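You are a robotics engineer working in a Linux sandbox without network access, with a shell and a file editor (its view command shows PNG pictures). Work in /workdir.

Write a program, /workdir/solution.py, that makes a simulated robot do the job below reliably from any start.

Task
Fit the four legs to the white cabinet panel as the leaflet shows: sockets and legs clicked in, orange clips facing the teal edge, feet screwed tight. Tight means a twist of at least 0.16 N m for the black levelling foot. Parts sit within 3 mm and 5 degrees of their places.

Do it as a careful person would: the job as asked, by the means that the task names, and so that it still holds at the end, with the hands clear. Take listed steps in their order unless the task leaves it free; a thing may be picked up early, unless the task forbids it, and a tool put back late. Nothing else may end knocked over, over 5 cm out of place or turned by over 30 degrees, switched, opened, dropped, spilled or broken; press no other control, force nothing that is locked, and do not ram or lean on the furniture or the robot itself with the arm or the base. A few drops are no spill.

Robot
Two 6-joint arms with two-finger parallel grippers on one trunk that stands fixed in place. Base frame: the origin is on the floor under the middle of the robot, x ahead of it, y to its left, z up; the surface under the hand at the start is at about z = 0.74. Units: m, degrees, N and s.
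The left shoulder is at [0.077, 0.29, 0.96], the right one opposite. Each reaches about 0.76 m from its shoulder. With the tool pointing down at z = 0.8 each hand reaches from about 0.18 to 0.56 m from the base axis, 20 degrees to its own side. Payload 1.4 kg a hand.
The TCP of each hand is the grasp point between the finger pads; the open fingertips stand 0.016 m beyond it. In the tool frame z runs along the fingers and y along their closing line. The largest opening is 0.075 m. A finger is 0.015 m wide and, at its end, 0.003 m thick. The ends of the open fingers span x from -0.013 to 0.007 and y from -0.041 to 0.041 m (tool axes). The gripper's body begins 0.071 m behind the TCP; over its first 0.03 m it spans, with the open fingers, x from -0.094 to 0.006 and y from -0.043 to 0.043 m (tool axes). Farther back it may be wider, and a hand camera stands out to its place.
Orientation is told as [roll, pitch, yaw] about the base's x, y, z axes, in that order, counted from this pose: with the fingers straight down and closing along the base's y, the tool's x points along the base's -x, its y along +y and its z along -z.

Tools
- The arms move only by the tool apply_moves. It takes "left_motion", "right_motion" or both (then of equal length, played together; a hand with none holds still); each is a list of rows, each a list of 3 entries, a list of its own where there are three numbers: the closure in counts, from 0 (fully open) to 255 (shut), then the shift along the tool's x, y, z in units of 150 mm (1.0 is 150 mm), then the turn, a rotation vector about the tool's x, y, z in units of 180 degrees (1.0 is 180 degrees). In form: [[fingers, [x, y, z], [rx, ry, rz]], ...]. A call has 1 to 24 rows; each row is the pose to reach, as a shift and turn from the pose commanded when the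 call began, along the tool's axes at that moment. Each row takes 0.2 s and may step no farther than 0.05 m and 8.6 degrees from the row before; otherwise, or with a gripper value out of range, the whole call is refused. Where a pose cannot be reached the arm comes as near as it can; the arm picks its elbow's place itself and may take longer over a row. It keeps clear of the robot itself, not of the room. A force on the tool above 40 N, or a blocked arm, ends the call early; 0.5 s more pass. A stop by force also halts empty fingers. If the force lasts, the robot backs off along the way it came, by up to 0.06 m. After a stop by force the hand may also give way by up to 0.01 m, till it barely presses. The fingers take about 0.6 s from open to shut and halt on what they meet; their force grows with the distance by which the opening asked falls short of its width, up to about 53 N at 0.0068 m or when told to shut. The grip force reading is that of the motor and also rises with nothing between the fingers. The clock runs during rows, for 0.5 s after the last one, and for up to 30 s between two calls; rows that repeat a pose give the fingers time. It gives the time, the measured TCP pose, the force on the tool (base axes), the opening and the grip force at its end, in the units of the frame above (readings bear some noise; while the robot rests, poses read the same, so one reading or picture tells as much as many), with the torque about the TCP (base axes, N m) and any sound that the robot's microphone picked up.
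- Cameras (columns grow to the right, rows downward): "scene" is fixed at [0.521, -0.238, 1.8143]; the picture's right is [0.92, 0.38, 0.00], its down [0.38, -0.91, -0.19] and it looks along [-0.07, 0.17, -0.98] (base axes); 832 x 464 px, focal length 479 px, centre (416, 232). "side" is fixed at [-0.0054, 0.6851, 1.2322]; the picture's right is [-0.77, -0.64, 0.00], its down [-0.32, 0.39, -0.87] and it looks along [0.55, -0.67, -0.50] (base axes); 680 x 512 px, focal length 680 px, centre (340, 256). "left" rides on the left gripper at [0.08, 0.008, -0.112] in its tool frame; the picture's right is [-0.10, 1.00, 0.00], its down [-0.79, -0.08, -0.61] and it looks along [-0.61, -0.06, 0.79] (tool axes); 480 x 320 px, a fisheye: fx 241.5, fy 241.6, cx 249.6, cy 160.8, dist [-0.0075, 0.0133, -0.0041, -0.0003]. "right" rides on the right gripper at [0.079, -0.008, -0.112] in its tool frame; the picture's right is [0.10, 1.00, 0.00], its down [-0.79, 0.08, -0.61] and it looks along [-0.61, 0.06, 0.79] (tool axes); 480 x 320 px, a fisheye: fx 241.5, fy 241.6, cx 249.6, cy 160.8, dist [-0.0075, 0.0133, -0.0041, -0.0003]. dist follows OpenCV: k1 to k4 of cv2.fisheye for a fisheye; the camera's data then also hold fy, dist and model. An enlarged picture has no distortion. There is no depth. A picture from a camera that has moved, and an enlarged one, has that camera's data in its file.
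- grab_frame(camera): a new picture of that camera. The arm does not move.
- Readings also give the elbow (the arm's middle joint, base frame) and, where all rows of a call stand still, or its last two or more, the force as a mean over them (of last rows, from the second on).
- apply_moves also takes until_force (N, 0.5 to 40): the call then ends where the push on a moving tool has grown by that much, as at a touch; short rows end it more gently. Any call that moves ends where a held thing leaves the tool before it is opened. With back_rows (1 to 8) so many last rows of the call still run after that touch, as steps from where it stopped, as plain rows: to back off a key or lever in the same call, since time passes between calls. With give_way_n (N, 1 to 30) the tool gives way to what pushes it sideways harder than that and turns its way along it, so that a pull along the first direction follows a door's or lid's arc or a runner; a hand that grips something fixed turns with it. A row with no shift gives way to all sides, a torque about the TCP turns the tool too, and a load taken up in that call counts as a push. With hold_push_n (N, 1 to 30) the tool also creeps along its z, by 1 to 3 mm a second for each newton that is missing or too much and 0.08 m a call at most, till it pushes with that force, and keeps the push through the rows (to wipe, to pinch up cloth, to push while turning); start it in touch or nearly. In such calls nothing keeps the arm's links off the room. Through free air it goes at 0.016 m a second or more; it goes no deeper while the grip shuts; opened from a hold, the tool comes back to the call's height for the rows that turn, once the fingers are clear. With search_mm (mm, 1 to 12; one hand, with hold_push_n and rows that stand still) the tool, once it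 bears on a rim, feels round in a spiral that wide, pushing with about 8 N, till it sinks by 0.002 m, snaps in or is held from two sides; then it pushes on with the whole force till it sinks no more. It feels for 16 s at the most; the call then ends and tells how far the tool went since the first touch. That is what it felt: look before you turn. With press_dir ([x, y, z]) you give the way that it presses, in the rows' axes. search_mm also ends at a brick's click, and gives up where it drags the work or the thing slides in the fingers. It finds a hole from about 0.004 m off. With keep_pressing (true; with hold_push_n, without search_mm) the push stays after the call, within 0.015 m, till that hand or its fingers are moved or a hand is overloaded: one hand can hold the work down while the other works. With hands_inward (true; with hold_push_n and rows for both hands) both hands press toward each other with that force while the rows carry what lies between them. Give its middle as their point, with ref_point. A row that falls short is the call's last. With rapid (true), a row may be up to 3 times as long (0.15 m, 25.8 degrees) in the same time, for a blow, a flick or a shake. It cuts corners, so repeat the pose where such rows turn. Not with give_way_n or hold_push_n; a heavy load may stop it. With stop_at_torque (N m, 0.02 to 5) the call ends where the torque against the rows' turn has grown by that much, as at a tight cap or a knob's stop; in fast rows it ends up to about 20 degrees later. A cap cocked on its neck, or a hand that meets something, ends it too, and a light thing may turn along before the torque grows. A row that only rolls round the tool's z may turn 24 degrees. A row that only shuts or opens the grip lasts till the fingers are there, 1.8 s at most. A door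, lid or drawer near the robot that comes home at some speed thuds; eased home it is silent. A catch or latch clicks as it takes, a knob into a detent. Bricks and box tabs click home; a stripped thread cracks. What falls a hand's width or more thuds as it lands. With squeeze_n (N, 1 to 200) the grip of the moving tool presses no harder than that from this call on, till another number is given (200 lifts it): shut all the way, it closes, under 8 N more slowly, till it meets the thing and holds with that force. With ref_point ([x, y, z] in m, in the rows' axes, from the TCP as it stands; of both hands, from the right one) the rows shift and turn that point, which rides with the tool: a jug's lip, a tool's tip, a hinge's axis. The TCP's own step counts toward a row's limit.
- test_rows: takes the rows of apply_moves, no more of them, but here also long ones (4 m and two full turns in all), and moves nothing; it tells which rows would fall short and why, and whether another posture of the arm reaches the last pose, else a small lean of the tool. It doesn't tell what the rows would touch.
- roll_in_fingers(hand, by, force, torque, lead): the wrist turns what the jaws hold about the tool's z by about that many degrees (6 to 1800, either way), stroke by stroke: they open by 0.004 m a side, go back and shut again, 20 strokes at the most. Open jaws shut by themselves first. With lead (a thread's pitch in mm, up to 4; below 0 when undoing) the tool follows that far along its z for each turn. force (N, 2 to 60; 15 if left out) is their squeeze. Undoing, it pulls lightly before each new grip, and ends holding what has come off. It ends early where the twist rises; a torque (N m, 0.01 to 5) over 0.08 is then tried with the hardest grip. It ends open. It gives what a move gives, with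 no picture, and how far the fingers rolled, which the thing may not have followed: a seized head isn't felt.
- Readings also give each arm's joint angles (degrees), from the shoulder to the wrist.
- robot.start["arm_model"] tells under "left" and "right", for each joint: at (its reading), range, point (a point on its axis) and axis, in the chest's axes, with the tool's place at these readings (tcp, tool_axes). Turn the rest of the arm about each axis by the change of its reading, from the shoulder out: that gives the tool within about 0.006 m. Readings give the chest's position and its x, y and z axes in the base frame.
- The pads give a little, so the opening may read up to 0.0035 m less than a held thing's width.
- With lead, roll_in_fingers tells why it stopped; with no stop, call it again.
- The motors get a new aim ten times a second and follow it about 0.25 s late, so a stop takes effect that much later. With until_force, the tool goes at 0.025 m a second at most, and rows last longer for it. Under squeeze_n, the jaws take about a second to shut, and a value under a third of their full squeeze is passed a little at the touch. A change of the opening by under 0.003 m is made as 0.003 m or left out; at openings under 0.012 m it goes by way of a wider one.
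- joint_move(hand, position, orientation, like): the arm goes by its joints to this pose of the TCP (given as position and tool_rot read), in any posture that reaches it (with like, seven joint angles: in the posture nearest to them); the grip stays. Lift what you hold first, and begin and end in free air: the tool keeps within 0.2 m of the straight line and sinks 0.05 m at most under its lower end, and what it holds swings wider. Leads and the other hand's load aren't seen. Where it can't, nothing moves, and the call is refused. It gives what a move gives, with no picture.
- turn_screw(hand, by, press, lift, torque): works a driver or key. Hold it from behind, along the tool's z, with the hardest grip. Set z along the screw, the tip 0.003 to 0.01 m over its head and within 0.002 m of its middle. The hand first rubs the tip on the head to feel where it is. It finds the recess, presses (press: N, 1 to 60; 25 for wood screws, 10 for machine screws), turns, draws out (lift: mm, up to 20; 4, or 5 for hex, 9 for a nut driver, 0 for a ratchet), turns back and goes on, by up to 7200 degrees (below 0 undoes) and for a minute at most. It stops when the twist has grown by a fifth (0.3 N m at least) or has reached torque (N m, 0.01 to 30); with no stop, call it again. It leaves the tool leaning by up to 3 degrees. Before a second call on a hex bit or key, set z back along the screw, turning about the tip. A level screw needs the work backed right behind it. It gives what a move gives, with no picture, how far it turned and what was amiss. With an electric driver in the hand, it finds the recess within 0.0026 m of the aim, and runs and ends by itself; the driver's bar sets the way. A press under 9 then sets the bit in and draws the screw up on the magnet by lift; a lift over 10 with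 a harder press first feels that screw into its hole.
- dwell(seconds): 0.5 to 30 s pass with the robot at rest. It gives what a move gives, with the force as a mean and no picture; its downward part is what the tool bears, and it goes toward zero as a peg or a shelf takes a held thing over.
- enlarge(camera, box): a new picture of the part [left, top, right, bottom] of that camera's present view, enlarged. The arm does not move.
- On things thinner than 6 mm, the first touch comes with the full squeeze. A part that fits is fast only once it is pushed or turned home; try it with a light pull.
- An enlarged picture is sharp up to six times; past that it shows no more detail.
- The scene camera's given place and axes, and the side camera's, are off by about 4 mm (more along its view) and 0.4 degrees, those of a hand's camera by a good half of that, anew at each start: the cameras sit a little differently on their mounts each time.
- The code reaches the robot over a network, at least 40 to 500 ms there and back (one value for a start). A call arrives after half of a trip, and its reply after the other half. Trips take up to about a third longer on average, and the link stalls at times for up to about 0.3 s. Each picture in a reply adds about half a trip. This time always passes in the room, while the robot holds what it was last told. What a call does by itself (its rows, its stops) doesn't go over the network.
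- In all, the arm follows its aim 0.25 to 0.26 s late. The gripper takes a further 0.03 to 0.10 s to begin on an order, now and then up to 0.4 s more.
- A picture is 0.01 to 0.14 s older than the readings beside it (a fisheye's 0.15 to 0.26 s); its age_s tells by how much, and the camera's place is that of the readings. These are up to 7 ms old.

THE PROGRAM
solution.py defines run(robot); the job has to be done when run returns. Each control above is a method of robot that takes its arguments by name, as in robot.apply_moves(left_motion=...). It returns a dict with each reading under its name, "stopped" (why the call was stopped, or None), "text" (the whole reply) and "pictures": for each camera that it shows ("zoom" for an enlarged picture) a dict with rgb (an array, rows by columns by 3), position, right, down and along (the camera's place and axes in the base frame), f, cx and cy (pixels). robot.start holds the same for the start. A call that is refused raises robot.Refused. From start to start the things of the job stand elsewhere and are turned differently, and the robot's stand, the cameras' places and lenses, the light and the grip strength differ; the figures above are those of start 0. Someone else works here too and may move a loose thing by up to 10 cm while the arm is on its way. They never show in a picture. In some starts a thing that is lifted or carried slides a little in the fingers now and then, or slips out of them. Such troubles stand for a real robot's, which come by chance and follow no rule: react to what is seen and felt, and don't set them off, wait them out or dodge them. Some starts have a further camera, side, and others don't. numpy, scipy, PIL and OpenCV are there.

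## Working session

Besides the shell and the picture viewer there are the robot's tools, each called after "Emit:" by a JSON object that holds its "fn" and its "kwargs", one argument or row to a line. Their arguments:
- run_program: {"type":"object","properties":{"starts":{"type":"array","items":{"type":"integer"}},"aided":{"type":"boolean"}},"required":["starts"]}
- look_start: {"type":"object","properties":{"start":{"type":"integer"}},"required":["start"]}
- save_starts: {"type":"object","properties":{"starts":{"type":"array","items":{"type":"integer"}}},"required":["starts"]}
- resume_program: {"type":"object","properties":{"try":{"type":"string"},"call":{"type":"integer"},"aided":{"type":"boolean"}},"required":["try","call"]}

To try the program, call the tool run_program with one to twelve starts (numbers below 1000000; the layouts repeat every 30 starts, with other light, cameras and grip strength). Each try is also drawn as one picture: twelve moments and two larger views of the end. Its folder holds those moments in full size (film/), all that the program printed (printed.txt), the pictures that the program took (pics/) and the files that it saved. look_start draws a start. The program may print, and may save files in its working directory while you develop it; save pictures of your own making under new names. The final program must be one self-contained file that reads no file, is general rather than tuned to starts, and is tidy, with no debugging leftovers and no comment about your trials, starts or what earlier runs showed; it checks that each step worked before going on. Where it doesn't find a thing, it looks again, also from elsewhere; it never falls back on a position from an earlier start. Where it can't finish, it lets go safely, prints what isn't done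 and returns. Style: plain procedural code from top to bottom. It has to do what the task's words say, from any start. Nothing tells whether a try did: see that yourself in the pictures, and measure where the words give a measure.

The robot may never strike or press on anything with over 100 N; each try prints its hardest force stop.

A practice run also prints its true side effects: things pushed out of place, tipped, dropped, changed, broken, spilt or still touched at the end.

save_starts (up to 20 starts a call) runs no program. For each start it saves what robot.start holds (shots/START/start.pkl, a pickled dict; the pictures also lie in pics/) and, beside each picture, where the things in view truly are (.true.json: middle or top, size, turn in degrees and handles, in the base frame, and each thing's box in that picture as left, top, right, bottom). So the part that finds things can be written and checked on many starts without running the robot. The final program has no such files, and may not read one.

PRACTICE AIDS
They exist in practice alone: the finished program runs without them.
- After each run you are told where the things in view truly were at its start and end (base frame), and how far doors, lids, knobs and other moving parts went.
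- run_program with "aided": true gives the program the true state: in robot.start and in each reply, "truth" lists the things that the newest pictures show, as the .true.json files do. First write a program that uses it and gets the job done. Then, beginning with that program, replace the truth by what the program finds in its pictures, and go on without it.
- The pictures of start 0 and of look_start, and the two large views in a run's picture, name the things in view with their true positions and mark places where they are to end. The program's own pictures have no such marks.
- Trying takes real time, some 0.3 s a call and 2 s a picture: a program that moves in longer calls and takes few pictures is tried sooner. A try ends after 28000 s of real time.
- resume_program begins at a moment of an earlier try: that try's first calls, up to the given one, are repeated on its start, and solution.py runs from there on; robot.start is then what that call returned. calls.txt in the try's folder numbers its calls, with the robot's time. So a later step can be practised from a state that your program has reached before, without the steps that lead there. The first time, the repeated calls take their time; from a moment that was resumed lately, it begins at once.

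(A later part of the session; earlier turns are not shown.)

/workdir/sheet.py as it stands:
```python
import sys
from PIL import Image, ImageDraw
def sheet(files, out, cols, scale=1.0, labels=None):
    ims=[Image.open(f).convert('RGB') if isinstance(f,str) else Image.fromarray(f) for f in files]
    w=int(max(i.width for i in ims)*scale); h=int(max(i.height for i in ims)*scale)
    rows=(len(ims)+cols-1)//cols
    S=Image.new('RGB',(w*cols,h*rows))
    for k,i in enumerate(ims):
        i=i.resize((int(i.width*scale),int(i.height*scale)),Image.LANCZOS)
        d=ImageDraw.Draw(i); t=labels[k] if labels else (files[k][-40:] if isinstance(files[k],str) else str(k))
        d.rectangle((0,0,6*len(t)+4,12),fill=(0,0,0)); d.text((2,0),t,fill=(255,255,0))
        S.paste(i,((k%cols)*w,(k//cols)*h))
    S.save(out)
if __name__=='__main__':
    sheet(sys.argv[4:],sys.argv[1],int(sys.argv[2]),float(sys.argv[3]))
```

View /workdir/v/a.png

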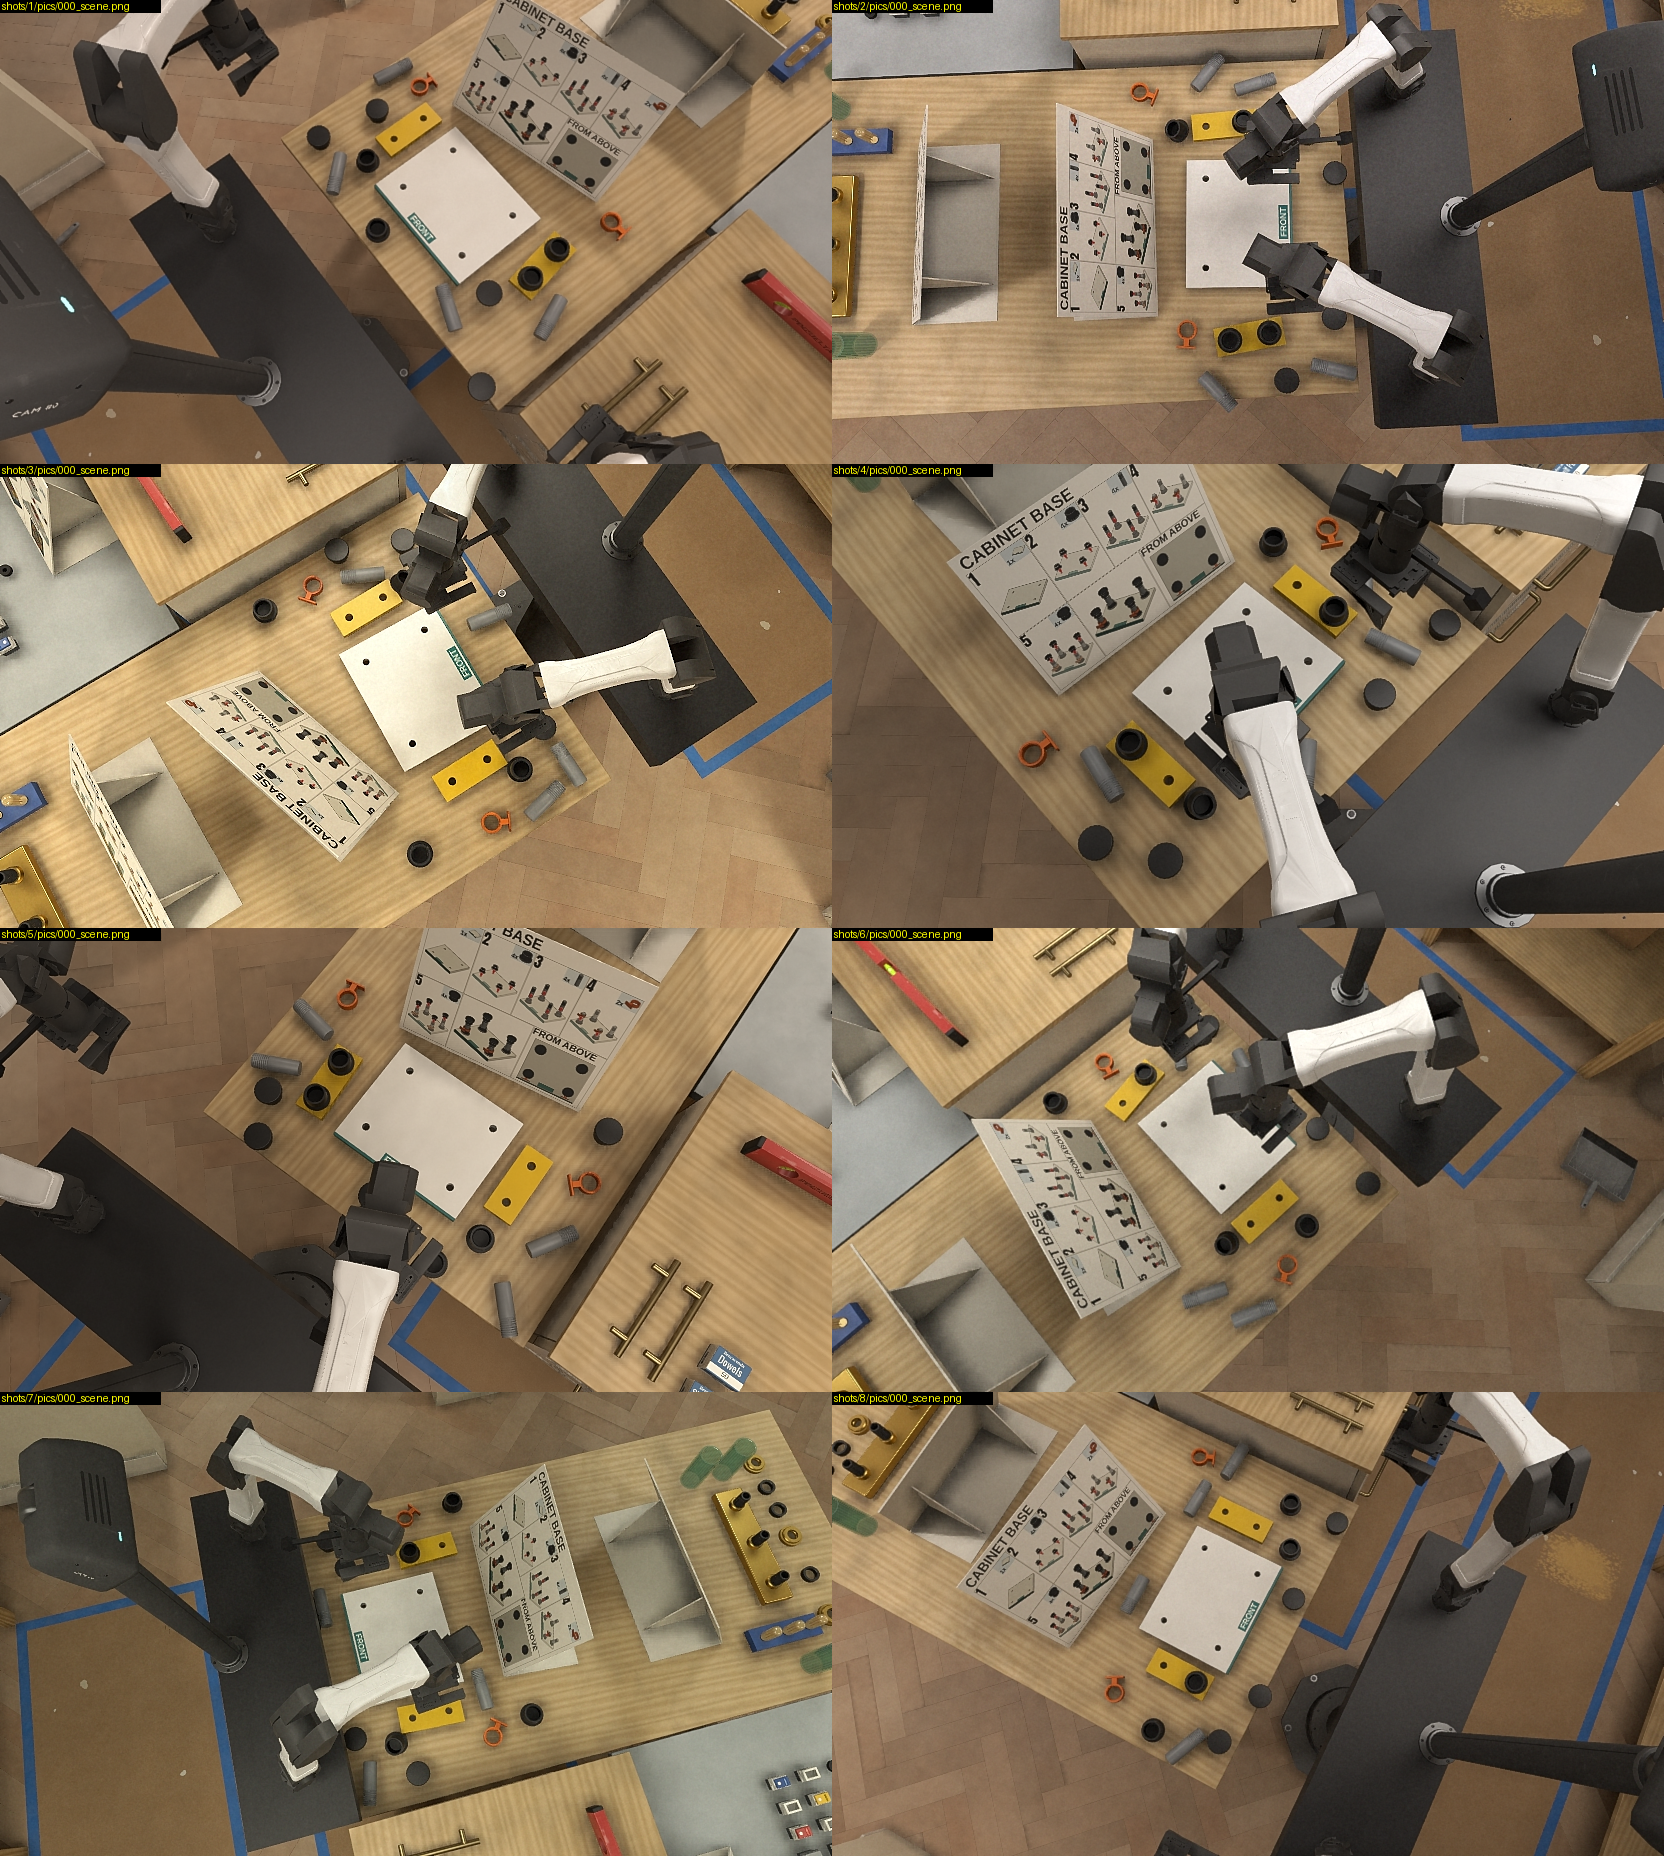

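View /workdir/v/b.png

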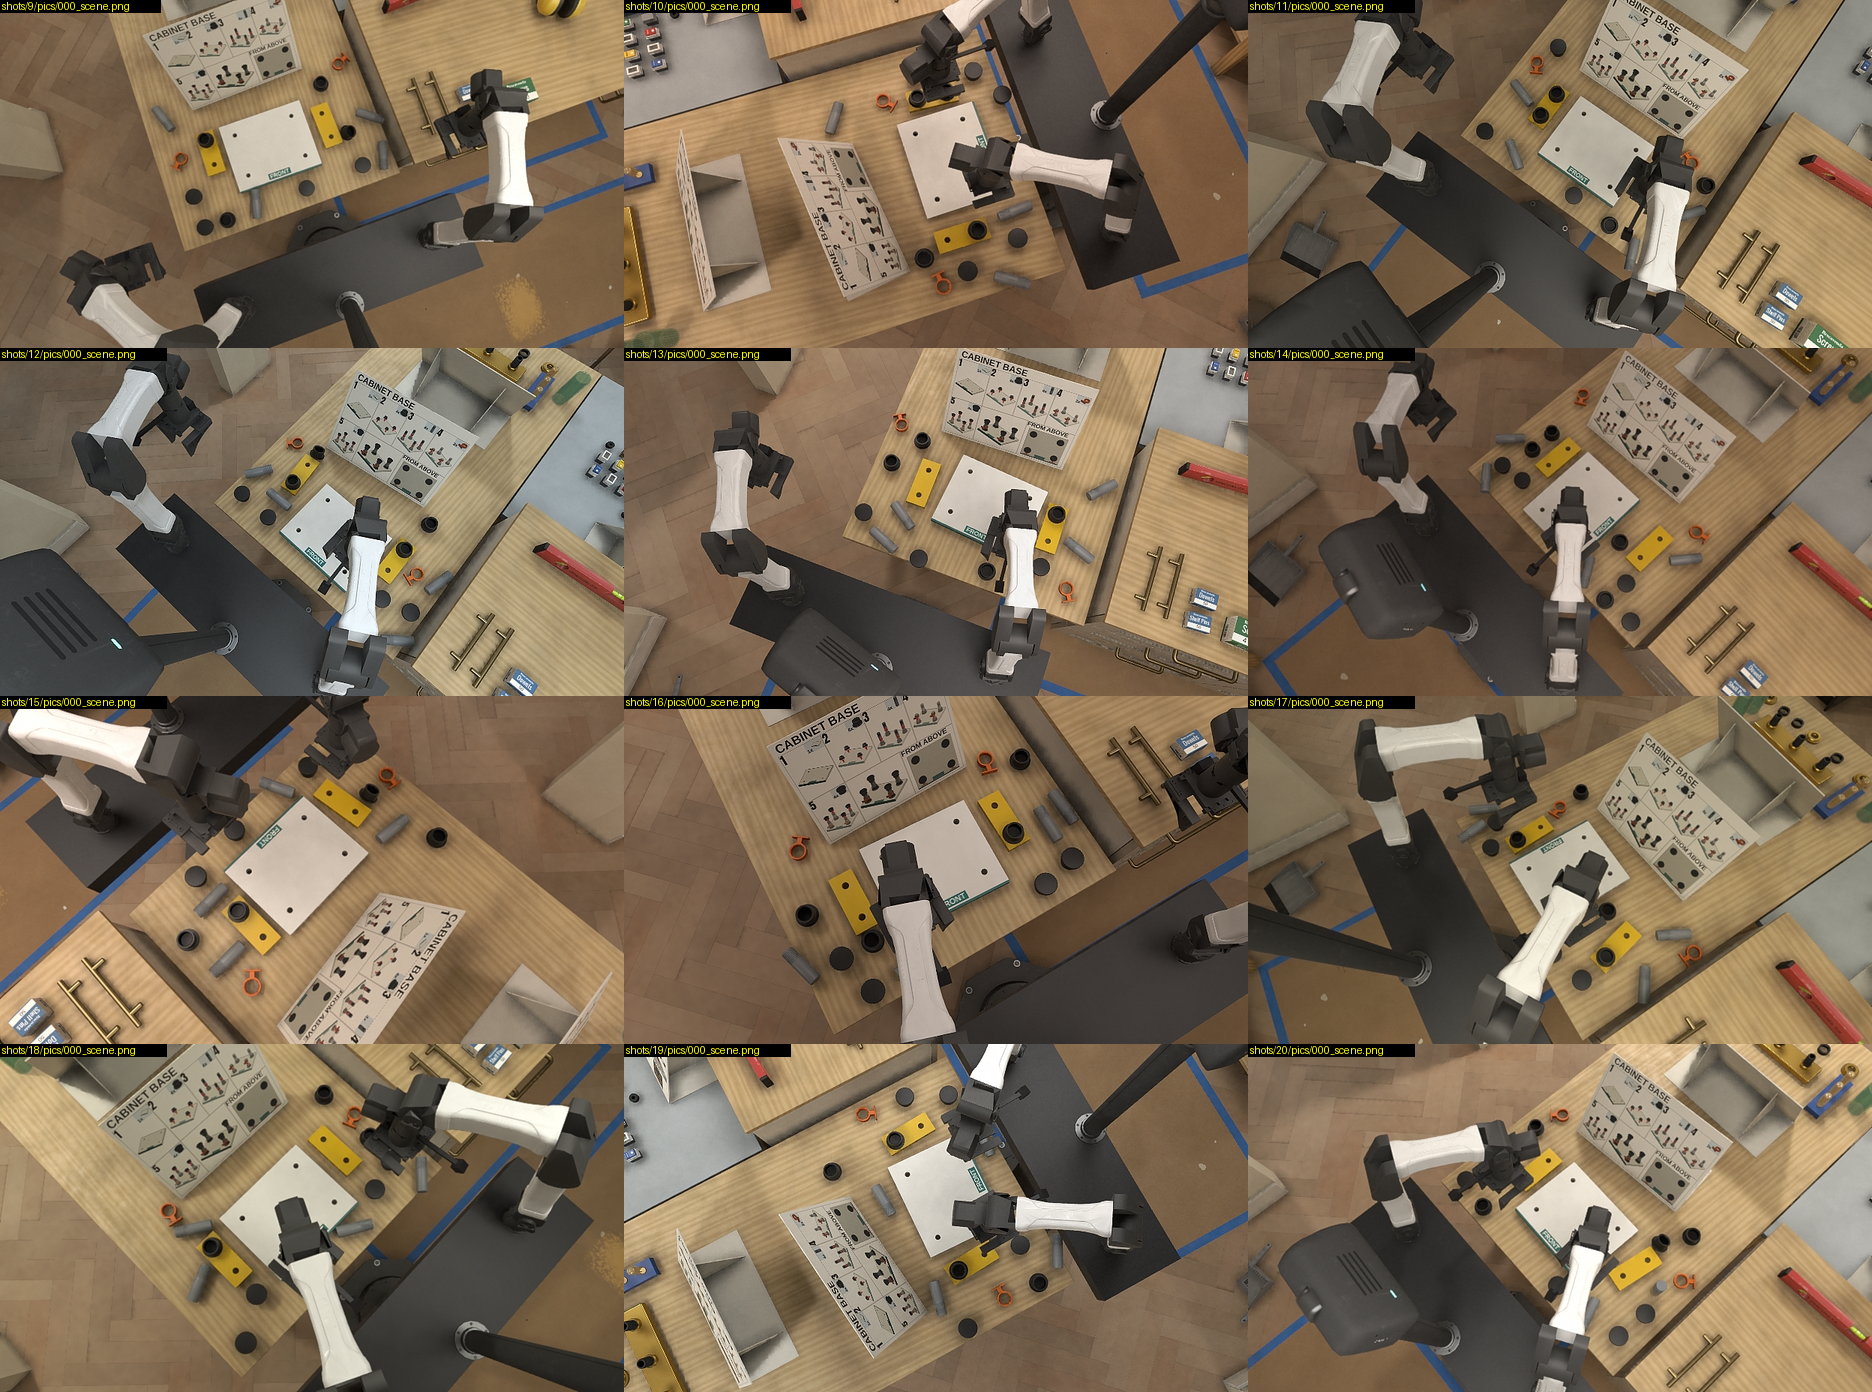

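```bash
cd /workdir; python3 sheet.py v/c.png 3 0.75 $(for i in 21 22 23 24 25 26 27 28 29; do echo shots/$i/pics/000_scene.png; done)
cat > truth.py <<'E'
import json,glob,pickle
import numpy as np
def truth(s):
    T={}
    for f in glob.glob(f'/workdir/shots/{s}/pics/*.true.json'):
        for t in json.load(open(f))['things']:
            T[(t['name'],tuple(t.get('centre',t.get('top',[0]))))]=t
    return [T[k] for k in sorted(T)]
def start(s): return pickle.load(open(f'/workdir/shots/{s}/start.pkl','rb'))
E
python3 - <<'E'
from truth import *
import collections
C=collections.Counter()
import matplotlib
E
python3 - <<'E'
from truth import *
import collections
C=collections.Counter()
for s in range(30):
    T=truth(s)
    line=f'{s:2d} '
    for t in T:
        C[(t['name'],t['tilt'],t['centre'][2],tuple(t['size']))]+=1
    for n in ['socket','foot','cabinet leg','clip']:
        line+=' '+n[-4:]+':'+' '.join('%d,%d'%(t['centre'][0]*100,t['centre'][1]*100)+('' if t['tilt'] in (0,90) else '/%d'%t['tilt'])+('U' if 'cabinet leg' in t['name'] and t['tilt']!=90 else '') for t in T if t['name'].endswith(n))
    print(line)
for k in sorted(C): print(k,C[k])
for s in range(30):
    st=start(s); print(s,st['left_position'],st['left_tool_rot'],st['right_position'],st['right_tool_rot'],st['pictures']['side']['position'])
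E
```

```text
 0  cket:42,19 44,-24 57,20/29 58,-24/29 foot:26,-18 27,10 32,-29 54,31  leg:30,32 30,19 34,-39 47,-35 clip:66,-36 74,21
 1  cket:32,12 40,27 51,-16 60,-15 foot:28,-27 35,39 41,-13 50,36  leg:33,29 33,-10 48,-25 60,43 clip:64,36 74,-19
 2  cket:37,22 41,-27 46,23 56,-25/29 foot:20,-13 22,20 25,-23 34,33  leg:23,31 37,-36 49,-40 49,35 clip:56,22 64,-35
 3  cket:38,-20/29 39,29 67,33 68,-31 foot:28,12 30,24 33,-28 47,-34  leg:26,-2 29,33 38,37 45,-26 clip:49,36 56,-30
 4  cket:37,21/29 46,-20 53,23 64,-22 foot:29,-13 30,-32 34,32 44,38  leg:29,4 34,-22 47,-29 52,30 clip:59,-32 63,35
 5  cket:35,-25 45,-29 49,13 57,14 foot:35,18 39,-7 44,22 77,-38  leg:37,-41 49,25 52,-41 62,25 clip:66,-40 71,22
 6  cket:39,32 42,-21 56,22/29 63,-30 foot:22,17 22,-20 23,35 23,-29  leg:23,-5 32,-20 61,37 67,27 clip:48,-30 50,36
 7  cket:27,-28/29 43,18 58,30 61,-30 foot:18,-25 22,27 25,18 30,-36  leg:17,9 19,-35 26,36 51,-21 clip:45,29 51,-32
 8  cket:43,-28 48,12 48,-38 52,26 foot:33,8 36,-39 37,-16 37,21  leg:43,26 67,-43 71,-29 72,0 clip:65,22 75,-40
 9  cket:33,29 47,-20/29 62,27 67,-17 foot:33,36 34,0 35,-21 44,37  leg:35,18 35,-29 50,-29 74,39 clip:58,38 73,-27
10  cket:34,-24 39,18 43,-24 55,21 foot:18,-18 24,-28 28,24 45,28  leg:26,16 34,34 39,-32 69,-26 clip:53,-27 53,29
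11  cket:27,-20 44,18 53,18 56,-38 foot:28,-5 28,30 38,-34 66,28  leg:24,-31 28,17 45,-38 46,28 clip:57,30 60,-30
12  cket:46,20 53,-24 61,20/29 65,-26 foot:31,17 31,30 35,-28 37,-38  leg:28,-40 38,19 42,32 51,-39 clip:48,-32 59,30
13  cket:33,-19 56,20 57,-34 66,14 foot:29,1 31,-31 37,22 40,-34  leg:31,13 40,10 49,-44 71,-46 clip:36,-44 70,23
14  cket:31,-21 47,-11 48,31 57,31 foot:32,-31 37,33 38,25 39,-22  leg:30,34 33,-11 46,40 59,-29 clip:68,-26 75,35
15  cket:39,-36 43,-22 46,24/29 68,27 foot:27,-8 28,19 29,-24 32,28  leg:26,8 36,-25 50,-32 57,21 clip:46,33 58,-32
16  cket:42,29 49,-14 56,40 65,-27 foot:32,34 33,-14 35,-23 42,37  leg:33,22 45,46 46,-24 48,-30 clip:70,-19 72,34
17  cket:37,23 40,-23 48,-12 64,27 foot:28,-14 28,25 31,-24 34,32  leg:25,34 33,39 45,-35 61,-28 clip:55,26 62,-35
18  cket:32,12 48,-24 57,28 67,-24 foot:33,39 37,-13 39,-23 40,28  leg:30,-26 34,-2 53,37 65,28 clip:56,-26 73,30
19  cket:27,31 44,-26 46,17 66,-26 foot:24,-30 27,19 36,-36 52,33  leg:18,26 21,-13 55,21 56,-11 clip:38,30 48,-38
20  cket:27,25 57,35 60,-19/29 68,-24 foot:28,-8 28,35 31,-30 41,-31  leg:29,-20 40,34 48,38 49,-28U clip:57,-32 67,33
21  cket:38,25/29 39,-23 46,17 73,-30 foot:24,-29 25,-20 27,16 27,26  leg:20,-38 25,34 40,32 44,-36 clip:56,28 58,-20
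22  cket:32,11 35,-20 51,27 60,-26 foot:34,-37 37,34 40,18 72,-31  leg:30,22 33,0 34,-11 52,-37 clip:63,-35 67,29
23  cket:33,12 46,-21/29 64,40 75,-17 foot:34,29 36,-27 45,39 48,-29  leg:31,20 32,4 34,-8 54,43 clip:35,38 66,-22
24  cket:30,-25 31,36 34,14 73,-24 foot:33,-3 33,26 51,-29 54,42  leg:32,-13 40,-24 41,39 75,32 clip:60,-27 65,43
25  cket:25,-19 43,-24/29 45,26 61,21 foot:26,-28 30,25 34,-24 66,34  leg:29,-36 34,39 46,36 51,-34 clip:57,35 64,-32
26  cket:50,-14 55,42 59,-14 65,30 foot:28,41 32,-6 36,31 44,-27  leg:33,15 41,-15 65,-19 72,37 clip:45,37 55,-26
27  cket:34,-27 50,13/29 62,-36 67,25 foot:22,-29 23,11 29,-38 41,31  leg:23,20 32,17 41,-37 51,-25 clip:51,-36 58,25
28  cket:56,27 57,-25 61,36 63,-14/29 foot:28,-13 36,39 38,27 73,-22  leg:33,6 35,-25 40,-15 51,39 clip:47,-26 71,38
29  cket:32,36 42,-31 48,-18 50,24 foot:26,25 32,-36 35,-17 47,37  leg:27,-25 55,37 59,24 70,-27 clip:59,-29 71,30
('bar handle', 1, 0.894, (0.036, 0.196, 0.013)) 4
('black leg socket', 0, 0.76, (0.056, 0.056, 0.04)) 64
('black leg socket', 0, 0.764, (0.056, 0.056, 0.04)) 40
('black leg socket', 29, 0.76, (0.056, 0.056, 0.04)) 16
('black levelling foot', 0, 0.757, (0.056, 0.056, 0.034)) 120
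('grey cabinet leg', 0, 0.79, (0.032, 0.032, 0.1)) 1
('grey cabinet leg', 90, 0.756, (0.032, 0.032, 0.1)) 119
('orange plinth clip', 0, 0.748, (0.044, 0.062, 0.016)) 60
('shelf pin box', 0, 0.903, (0.06, 0.045, 0.03)) 5
('socket rack', 0, 0.748, (0.064, 0.156, 0.016)) 21
('white cabinet panel', 0, 0.749, (0.3, 0.246, 0.018)) 30
0 [0.3037, 0.1278, 1.0027] [0.3, 1.3, -0.4] [0.3051, -0.1375, 0.9594] [0.6, -0.3, -0.1] [-0.0054  0.6851  1.2322]
1 [0.2494, 0.4804, 1.0] [1.3, 0.1, 0.1] [0.2721, -0.4474, 0.9927] [-1.2, 0.3, -0.1] [0.7953 0.8304 1.3023]
2 [0.3016, 0.1385, 0.9995] [1.1, 1.0, -0.2] [0.3148, -0.1136, 0.959] [0.0, -0.4, 0.1] [0.0608 0.8042 1.1242]
3 [0.3485, 0.1862, 0.9594] [-0.4, -0.1, 0.1] [0.32, -0.0932, 0.9589] [0.5, 0.1, 0.3] [ 0.2335 -0.6483  1.4985]
4 [0.3037, 0.1414, 0.9819] [0.3, -0.2, -0.1] [0.3499, -0.1826, 0.9586] [0.4, 0.0, 0.0] [0.1092 0.888  1.0671]
5 [0.2815, 0.4328, 0.9563] [1.2, 0.2, 0.2] [0.2796, -0.1831, 1.0077] [0.3, -0.1, -0.1] [ 0.1661 -0.8445  1.3078]
6 [0.3115, 0.1197, 0.9593] [-0.4, 0.0, -0.1] [0.3108, -0.1257, 0.959] [-0.1, -0.3, -0.1] [0.275  1.229  1.3174]
7 [0.2586, 0.0854, 1.0211] [-0.6, 0.1, -0.1] [0.3388, -0.2027, 0.959] [0.3, 0.0, -0.1] [0.0634 0.8251 1.2412]
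8 [0.2813, 0.4318, 0.9568] [0.9, 0.2, 0.1] [0.2372, -0.4905, 1.0008] [-0.8, -0.1, -0.1] [0.5151 1.217  1.4255]
9 [0.2464, 0.4873, 0.9582] [0.5, -0.4, 0.2] [0.2778, -0.4417, 1.0144] [-1.2, 0.1, 0.1] [0.481  0.9533 1.3105]
10 [0.32, 0.0994, 0.9592] [0.1, -0.5, -0.1] [0.3468, -0.1911, 0.959] [-0.3, -0.3, 0.0] [ 0.2904 -0.812   1.2071]
11 [0.2771, 0.4432, 0.9839] [1.4, -0.1, 0.2] [0.344, -0.1939, 0.9588] [0.4, -0.1, -0.1] [0.8234 0.7942 1.1026]
12 [0.2713, 0.4499, 1.0019] [0.7, -0.3, -0.1] [0.3106, -0.1227, 0.9592] [0.4, -0.2, 0.0] [0.9    0.8075 1.1179]
13 [0.284, 0.4337, 1.019] [1.3, -0.1, 0.2] [0.3318, -0.2161, 0.9589] [0.5, -0.5, -0.2] [0.0265 0.8697 1.0803]
14 [0.2384, 0.4928, 0.9581] [0.4, -0.2, 0.2] [0.2695, -0.048, 0.96] [0.1, -0.3, 0.2] [0.666  0.9653 1.1933]
15 [0.3563, 0.1709, 0.9591] [-0.5, -0.1, 0.0] [0.3003, -0.1451, 1.0222] [0.4, 0.0, 0.1] [0.0644 0.7734 1.0923]
16 [0.3485, 0.1856, 0.9592] [-0.4, -0.3, -0.2] [0.2811, -0.4371, 0.9573] [-0.6, 0.3, -0.2] [-0.1519  1.1359  1.2303]
17 [0.3305, 0.2167, 1.0001] [-0.4, -0.2, 0.0] [0.3116, -0.1188, 0.9601] [0.4, -0.1, 0.1] [0.042  0.8254 1.1383]
18 [0.3102, 0.1346, 0.9599] [-0.7, -1.6, -0.1] [0.3507, -0.1825, 0.9589] [0.3, -0.1, -0.1] [0.2563 0.9152 1.2203]
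19 [0.3192, 0.1018, 0.9594] [0.1, -0.4, -0.1] [0.2514, -0.1048, 1.0185] [0.6, 0.0, 0.1] [ 0.1786 -0.8709  1.1977]
20 [0.2862, 0.1705, 0.9947] [-0.6, -0.1, -0.1] [0.3123, -0.121, 0.9589] [-0.3, -0.5, 0.2] [0.1197 0.925  1.1592]
21 [0.2615, 0.0678, 0.9974] [0.5, 1.1, 0.0] [0.3042, -0.1325, 0.996] [-1.1, 0.9, 0.1] [0.1739 0.8403 1.3117]
22 [0.3186, 0.1029, 0.9606] [0.1, -0.4, -0.2] [0.3126, -0.5391, 0.9592] [-1.3, 0.3, -0.1] [-0.142   1.0689  1.2555]
23 [0.3003, 0.1358, 0.9918] [0.5, 1.3, -0.2] [0.3199, -0.1034, 0.9588] [0.2, -0.9, 0.1] [0.1932 0.866  1.2936]
24 [0.3015, 0.1413, 0.9591] [-0.3, 0.1, -0.2] [0.2559, -0.0977, 1.0188] [0.2, -0.4, 0.1] [-0.025   0.8571  1.2397]
25 [0.257, 0.4689, 0.9578] [0.9, 0.5, 0.1] [0.3069, -0.1314, 0.9993] [0.4, 0.0, 0.0] [ 0.0075 -0.7564  1.221 ]
26 [0.3505, 0.1835, 0.9585] [-0.3, -0.1, 0.1] [0.2857, -0.4252, 0.9568] [-1.0, 0.3, -0.2] [0.0098 0.8236 1.1101]
27 [0.3181, 0.1043, 0.9604] [-0.2, -0.4, -0.2] [0.3539, -0.1732, 0.96] [0.4, 0.0, 0.1] [0.133  0.8072 1.1841]
28 [0.3397, 0.1952, 0.9597] [0.8, 1.4, 0.0] [0.2751, -0.4413, 0.9579] [-1.1, 0.5, -0.1] [0.1557 1.2277 1.2434]
29 [0.2932, 0.1594, 1.0027] [-0.2, 0.2, 0.0] [0.2693, -0.4494, 0.9919] [-1.1, 0.4, -0.1] [-0.0225  0.7954  1.2302]Traceback (most recent call last):
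  File "<stdin>", line 4, in <module>
ModuleNotFoundError: No module named 'matplotlib'
```

View /workdir/v/c.png

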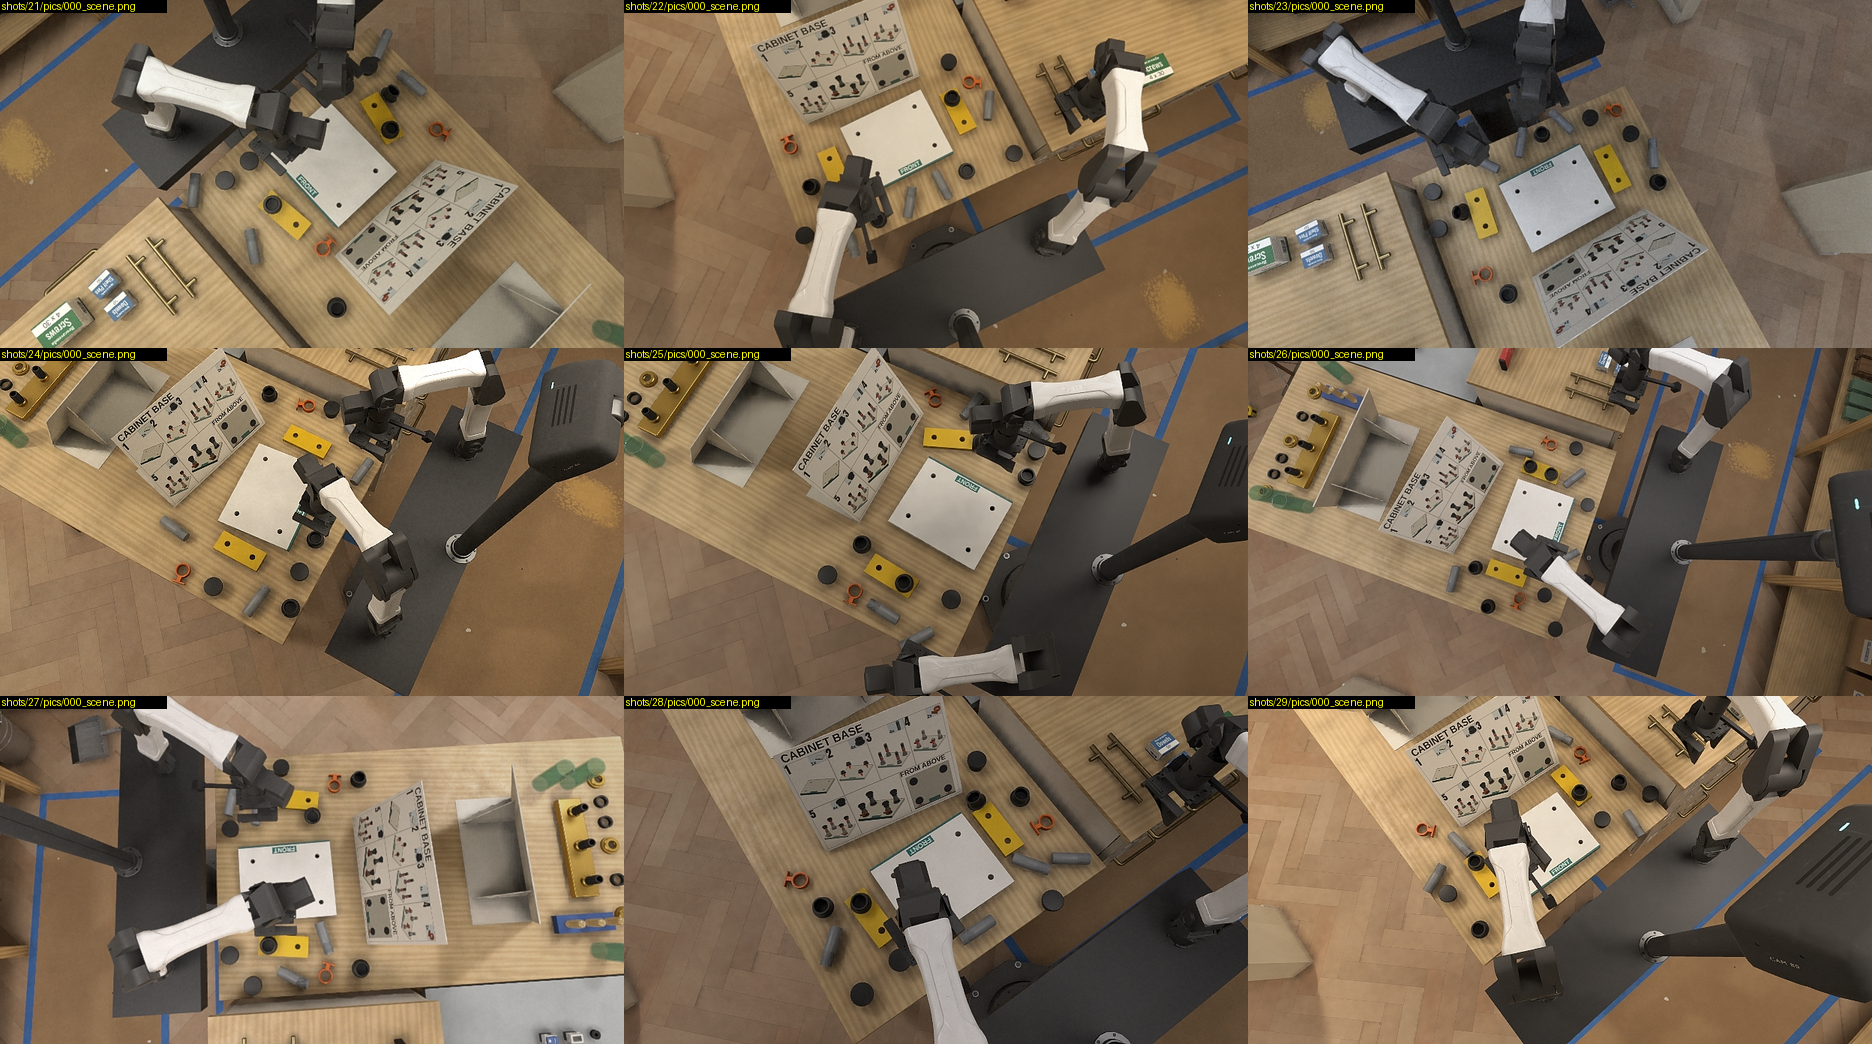

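```bash
cd /workdir; cat > solution.py <<'E'
import time, os, sys
import numpy as np
from PIL import Image
def show(tag, r):
    print('---', tag, {k:(v if k not in('pictures','text','truth','arm_model') else '') for k,v in r.items() if k not in ('left_elbow','right_elbow')}.keys())
    print(r['text'])
    for c,p in r.get('pictures',{}).items():
        print('   pic',c,{a:(b if a!='rgb' else b.shape) for a,b in p.items()})
def run(robot):
    print(os.getcwd(), sys.version, os.cpu_count(), [a for a in dir(robot) if not a.startswith('_')])
    print(robot.start.get('truth'))
    t=time.time()
    r=robot.apply_moves(left_motion=[[0,[0,0.1*(i+1),-0.02*(i+1)],[0,0,0]] for i in range(10)], right_motion=[[0,[0,-0.1*(i+1),-0.04*(i+1)],[0,0,0]] for i in range(10)])
    show('move',r); print(time.time()-t); t=time.time()
    r=robot.grab_frame(camera='scene'); show('grab',r); print(time.time()-t); t=time.time()
    r=robot.enlarge(camera='side',box=[190,240,310,330]); show('enl',r); print(time.time()-t); t=time.time()
    r=robot.enlarge(camera='side',box=[290,290,410,380])
    r=robot.enlarge(camera='side',box=[350,310,510,410])
    r=robot.enlarge(camera='side',box=[100,225,200,300])
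    r=robot.enlarge(camera='scene',box=[420,370,490,440]); show('enl',r); print(time.time()-t); t=time.time()
    r=robot.enlarge(camera='scene',box=[340,290,470,400])
    r=robot.enlarge(camera='scene',box=[330,130,520,320])
    r=robot.enlarge(camera='side',box=[110,10,380,260])
    r=robot.enlarge(camera='right',box=[130,60,370,260]); show('enl',r); print(time.time()-t); t=time.time()
    r=robot.enlarge(camera='right',box=[0,0,480,320]); print(r['pictures'].keys(), {a:(b if a!='rgb' else b.shape) for a,b in r['pictures']['zoom'].items()})
    r=robot.enlarge(camera='scene',box=[0,0,832,464]); print(r['pictures'].keys(), {a:(b if a!='rgb' else b.shape) for a,b in r['pictures']['zoom'].items()})
    t=time.time()
    r=robot.dwell(seconds=0.5); show('dwell',r); print(time.time()-t); t=time.time()
    r=robot.test_rows(right_motion=[[0,[-3,0,0],[0,0,0]]]); show('test',r); print(time.time()-t); t=time.time()
E
```

```text
(no output)
```

Emit:
{"fn": "run_program", "kwargs": {
  "starts": [0],
  "aided": true
}}

```text
start 0: the program ran to its end; ended at 7 s after 15 calls; force stops 0; side effects: none; picture: runs/003_start0/film.png
truly, at the start (base frame, m): white cabinet panel middle [0.452, -0.03, 0.749], turned -90.0 degrees; orange plinth clip middle [0.747, 0.214, 0.748], turned -70.0 degrees; orange plinth clip middle [0.66, -0.362, 0.748], turned -156.0 degrees; black leg socket middle [0.421, 0.191, 0.764], turned -82.0 degrees; grey cabinet leg middle [0.302, 0.321, 0.756], turned 141.0 degrees; black levelling foot middle [0.542, 0.313, 0.757], turned -110.0 degrees; black leg socket middle [0.44, -0.247, 0.764], turned -90.0 degrees; grey cabinet leg middle [0.34, -0.398, 0.756], turned -73.0 degrees; black levelling foot middle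 [0.268, -0.184, 0.757], turned 81.0 degrees; black leg socket middle [0.573, 0.201, 0.76], turned -158.0 degrees; grey cabinet leg middle [0.304, 0.194, 0.756], turned -56.0 degrees; black levelling foot middle [0.274, 0.101, 0.757], turned 166.0 degrees; black leg socket middle [0.584, -0.243, 0.76], turned -147.0 degrees; grey cabinet leg middle [0.473, -0.359, 0.756], turned -105.0 degrees; black levelling foot middle [0.327, -0.294, 0.757], turned -22.0 degrees; socket rack middle [0.485, -0.247, 0.748], turned -90.0 degrees
truly, at the end (base frame, m): white cabinet panel middle [0.452, -0.03, 0.749], turned -90.0 degrees; orange plinth clip middle [0.747, 0.214, 0.748], turned -70.0 degrees; orange plinth clip middle [0.66, -0.362, 0.748], turned -156.0 degrees; black leg socket middle [0.421, 0.191, 0.764], turned -82.0 degrees; grey cabinet leg middle [0.302, 0.321, 0.756], turned 141.0 degrees; black levelling foot middle [0.542, 0.313, 0.757], turned -110.0 degrees; black leg socket middle [0.44, -0.247, 0.764], turned -90.0 degrees; grey cabinet leg middle [0.34, -0.398, 0.756], turned -73.0 degrees; black levelling foot middle [0.268, -0.184, 0.757], turned 81.0 degrees; black leg socket middle [0.573, 0.201, 0.76], turned -158.0 degrees; grey cabinet leg middle [0.304, 0.194, 0.756], turned -56.0 degrees; black levelling foot middle [0.274, 0.101, 0.757], turned 166.0 degrees; black leg socket middle [0.584, -0.243, 0.76], turned -147.0 degrees; grey cabinet leg middle [0.473, -0.359, 0.756], turned -105.0 degrees; black levelling foot middle [0.327, -0.294, 0.757], turned -22.0 degrees; bar handle middle [0.401, -0.517, 0.894], turned -91.0 degrees
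2, 3)}
1.8443670272827148
--- enl dict_keys(['stopped', 'text', '1.71 times; it has an f, cx and cy of its own', 'truth', 'pictures'])
1.71 times; it has an f, cx and cy of its own
   pic zoom {'position': array([ 0.2263, -0.295 ,  1.1278]), 'right': array([-9.400e-02,  9.956e-01,  8.000e-04]), 'down': array([0.7854, 0.0737, 0.6146]), 'along': array([ 0.6118,  0.0583, -0.7888]), 'f': 412.8, 'cx': 238.8, 'cy': 241.6, 'age_s': 0.23, 'rgb': (480, 480, 3)}
1.9606378078460693
dict_keys(['zoom']) {'position': array([ 0.2263, -0.295 ,  1.1278]), 'right': array([-9.400e-02,  9.956e-01,  8.000e-04]), 'down': array([0.7854, 0.0737, 0.6146]), 'along': array([ 0.6118,  0.0583, -0.7888]), 'f': 111.9, 'cx': 239.8, 'cy': 239.8, 'age_s': 0.246, 'rgb': (480, 480, 3)}
dict_keys(['zoom']) {'position': array([ 0.521 , -0.238 ,  1.8143]), 'right': array([0.9238, 0.3828, 0.    ]), 'down': array([ 0.3761, -0.9075, -0.187 ]), 'along': array([-0.0716,  0.1728, -0.9824]), 'f': 478.9, 'cx': 416.0, 'cy': 232.0, 'age_s': 0.054, 'rgb': (464, 832, 3)}
--- dwell dict_keys(['stopped', 'text', 'time', 'left_position', 'left_tool_rot', 'left_wrist_force', 'left_mean force', 'left_torque', 'left_finger_gap', 'left_gripper_force', 'left_joint angles', 'right_position', 'right_tool_rot', 'right_wrist_force', 'right_mean force', 'right_torque', 'right_finger_gap', 'right_gripper_force', 'right_joint angles', 'chest position', 'chest axes', 'truth', 'pictures'])
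time: 6.9
left_position: [0.3049, 0.2694, 1.0285]
left_tool_rot: [0.3, 0.9, -0.3]
left_wrist_force: [0.5, 0.7, 0.9]
left_mean force: [1.21, -0.7, 0.52]
left_torque: [0.01, -0.04, -0.02]
left_finger_gap: 0.075
left_gripper_force: 0.1
left_joint angles: [6.2, 5.7, 0.0, 87.7, 87.5, 90.2, 5.9]
left_elbow: [0.1061, 0.295, 1.2229]
right_position: [0.305, -0.2879, 1.0162]
right_tool_rot: [0.0, -0.2, -0.2]
right_wrist_force: [0.1, 0.1, -1.7]
right_mean force: [0.13, 0.28, -0.97]
right_torque: [-0.05, -0.02, 0.0]
right_finger_gap: 0.075
right_gripper_force: 0.0
right_joint angles: [2.4, 4.0, 0.0, 92.1, 83.7, 90.0, 2.6]
right_elbow: [0.098, -0.298, 1.2232]
chest position: [-0.0, 0.0, 0.9601]
chest axes: [[1.0, 0.0, 0.0], [0.0, 1.0, 0.0], [0.0, 0.0, 1.0]]
0.41815185546875
--- test dict_keys(['stopped', 'text', 'right hand would fall short', 'truth', 'pictures'])
right hand would fall short: row 1 (row 1: joint 4 at its end (1 is at the shoulder); short by 0.371 m and 0.0 degrees; no clear posture reaches the last pose from here)
0.1167147159576416
```

```bash
cd /workdir; ls -R runs | head -80; head -c 5000 runs/003_start0/printed.txt | cut -c1-700; cat runs/003_start0/calls.txt | cut -c1-200
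```

```text
runs:
003_start0

runs/003_start0:
calls.txt
film
film.png
pics
printed.txt
solution.py

runs/003_start0/film:
00_0s.png
01_0s.png
02_0s.png
03_3s.png
04_3s.png
05_3s.png
06_3s.png
07_3s.png
08_3s.png
09_7s.png
10_7s.png
11_7s.png

runs/003_start0/pics:
000_left.json
000_left.png
000_right.json
000_right.png
000_scene.json
000_scene.png
000_side.json
000_side.png
002_scene.json
002_scene.png
003_zoom.json
003_zoom.png
004_zoom.json
004_zoom.png
005_zoom.json
005_zoom.png
006_zoom.json
006_zoom.png
007_zoom.json
007_zoom.png
008_zoom.json
008_zoom.png
009_zoom.json
009_zoom.png
010_zoom.json
010_zoom.png
011_zoom.json
011_zoom.png
012_zoom.json
012_zoom.png
013_zoom.json
013_zoom.png
/workdir/runs/003_start0 3.13.15 (main, Aug  5 2026, 12:25:43) [GCC 15.3.0] 2 ['Refused', 'start']
[{'name': 'white cabinet panel', 'centre': [0.452, -0.03, 0.749], 'size': [0.3, 0.246, 0.018], 'yaw': -90.0, 'tilt': 0, 'foot_top_z': [0.74, 0.758]}, {'name': 'orange plinth clip', 'centre': [0.747, 0.214, 0.748], 'size': [0.044, 0.062, 0.016], 'yaw': -70.0, 'tilt': 0, 'foot_top_z': [0.74, 0.756]}, {'name': 'orange plinth clip', 'centre': [0.66, -0.362, 0.748], 'size': [0.044, 0.062, 0.016], 'yaw': -156.0, 'tilt': 0, 'foot_top_z': [0.74, 0.756]}, {'name': 'black leg socket', 'centre': [0.421, 0.191, 0.764], 'size': [0.056, 0.056, 0.04], 'yaw': -82.0, 'tilt': 0, 'foot_top_z': [0.744, 0.784]}, {'name': 'grey cabinet leg', 'centre': [0.302, 0.321, 0.756], 'size': [0.032, 0.032, 0.1], 'yaw': 141
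--- move dict_keys(['stopped', 'text', 'time', 'left_position', 'left_tool_rot', 'left_wrist_force', 'left_torque', 'left_finger_gap', 'left_gripper_force', 'left_joint angles', 'left hand out of reach, approached as far as the arm can', 'right_position', 'right_tool_rot', 'right_wrist_force', 'right_torque', 'right_finger_gap', 'right_gripper_force', 'right_joint angles', "left joints allow a turn about the tool's z of", "right joints allow a turn about the tool's z of", 'chest position', 'chest axes', 'truth', 'pictures'])
time: 2.7
left_position: [0.3052, 0.2688, 1.0283]
left_tool_rot: [0.2, 0.9, -0.4]
left_wrist_force: [6.3, -0.4, 3.5]
left_torque: [0.04, 0.09, -0.04]
left_finger_gap: 0.075
left_gripper_force: 0.0
left_joint angles: [6.3, 5.8, 0.0, 87.7, 87.5, 90.1, 5.9]
left_elbow: [0.1061, 0.295, 1.2229]
left hand out of reach, approached as far as the arm can: row 10 (row 10: joint 4 at its end (1 is at the shoulder); short by 0.008 m and 0.0 degrees)
right_position: [0.3049, -0.2879, 1.0161]
right_tool_rot: [0.0, -0.2, -0.1]
right_wrist_force: [0.9, 0.2, -1.2]
right_torque: [-0.05, -0.03, -0.03]
right_finger_gap: 0.075
right_gripper_force: 0.1
right_joint angles: [2.4, 4.0, 0.0, 92.1, 83.7, 90.0, 2.5]
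right_elbow: [0.099, -0.298, 1.223]
left joints allow a turn about the tool's z of: [120.0, -110.0]
right joints allow a turn about the tool's z of: [120.0, -130.0]
chest position: [-0.0, 0.0, 0.9601]
chest axes: [[1.0, 0.0, 0.0], [0.0, 1.0, 0.0], [0.0, 0.0, 1.0]]
0.9945268630981445
--- grab dict_keys(['stopped', 'text', 'taken', 'truth', 'pictures'])
taken
   pic scene {'position': array([ 0.521 , -0.238 ,  1.8143]), 'right': array([0.9238, 0.3828, 0.    ]), 'down': array([ 0.3761, -0.9075, -0.187 ]), 'along': array([-0.0716,  0.1728, -0.9824]), 'f': 478.9, 'cx': 416.0, 'cy': 232.0, 'age_s': 0.055, 'rgb': (464, 832, 3)}
0.6121184825897217
--- enl dict_keys(['stopped', 'text', '5.67 times; it has an f, cx and cy of its own', 'truth', 'pictures'])
5.67 times; it has an f, cx and cy of its own
   pic zoom {'position': array([-0.0054,  0.6851,  1.2322]), 'right': array([-0.7725, -0.635 ,  0.    ]), 'down': array([-0.318 ,  0.3868, -0.8656]), 'along': array([ 0.5496, -0.6687, -0.5007]), 'f': 3855.3, 'cx': 850.0, 'cy': 91.7, 'age_s': 0.025, 'rgb': (512, 680, 3)}
0.4592623710632324
--- enl dict_keys(['stopped', 'text', '6.63 times; it has an f, cx and cy of its own', 'truth', 'pictures'])
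6.63 times; it has an f, cx and cy of its own
   pic zoom {'position': array([ 0
1 2.7 s apply_moves
2 2.9 s grab_frame
3 3.2 s enlarge
4 3.4 s enlarge
5 3.7 s enlarge
6 3.9 s enlarge
7 4.2 s enlarge
8 4.4 s enlarge
9 4.7 s enlarge
10 4.9 s enlarge
11 5.2 s enlarge
12 5.4 s enlarge
13 5.7 s enlarge
14 6.9 s dwell
15 7.1 s test_rows
```

```bash
cd /workdir; python3 sheet.py v/a.png 3 1 runs/003_start0/pics/00{3,4,5,6,7,8}_zoom.png runs/003_start0/pics/01{0,1,2}_zoom.png
```

```text
(no output)
```

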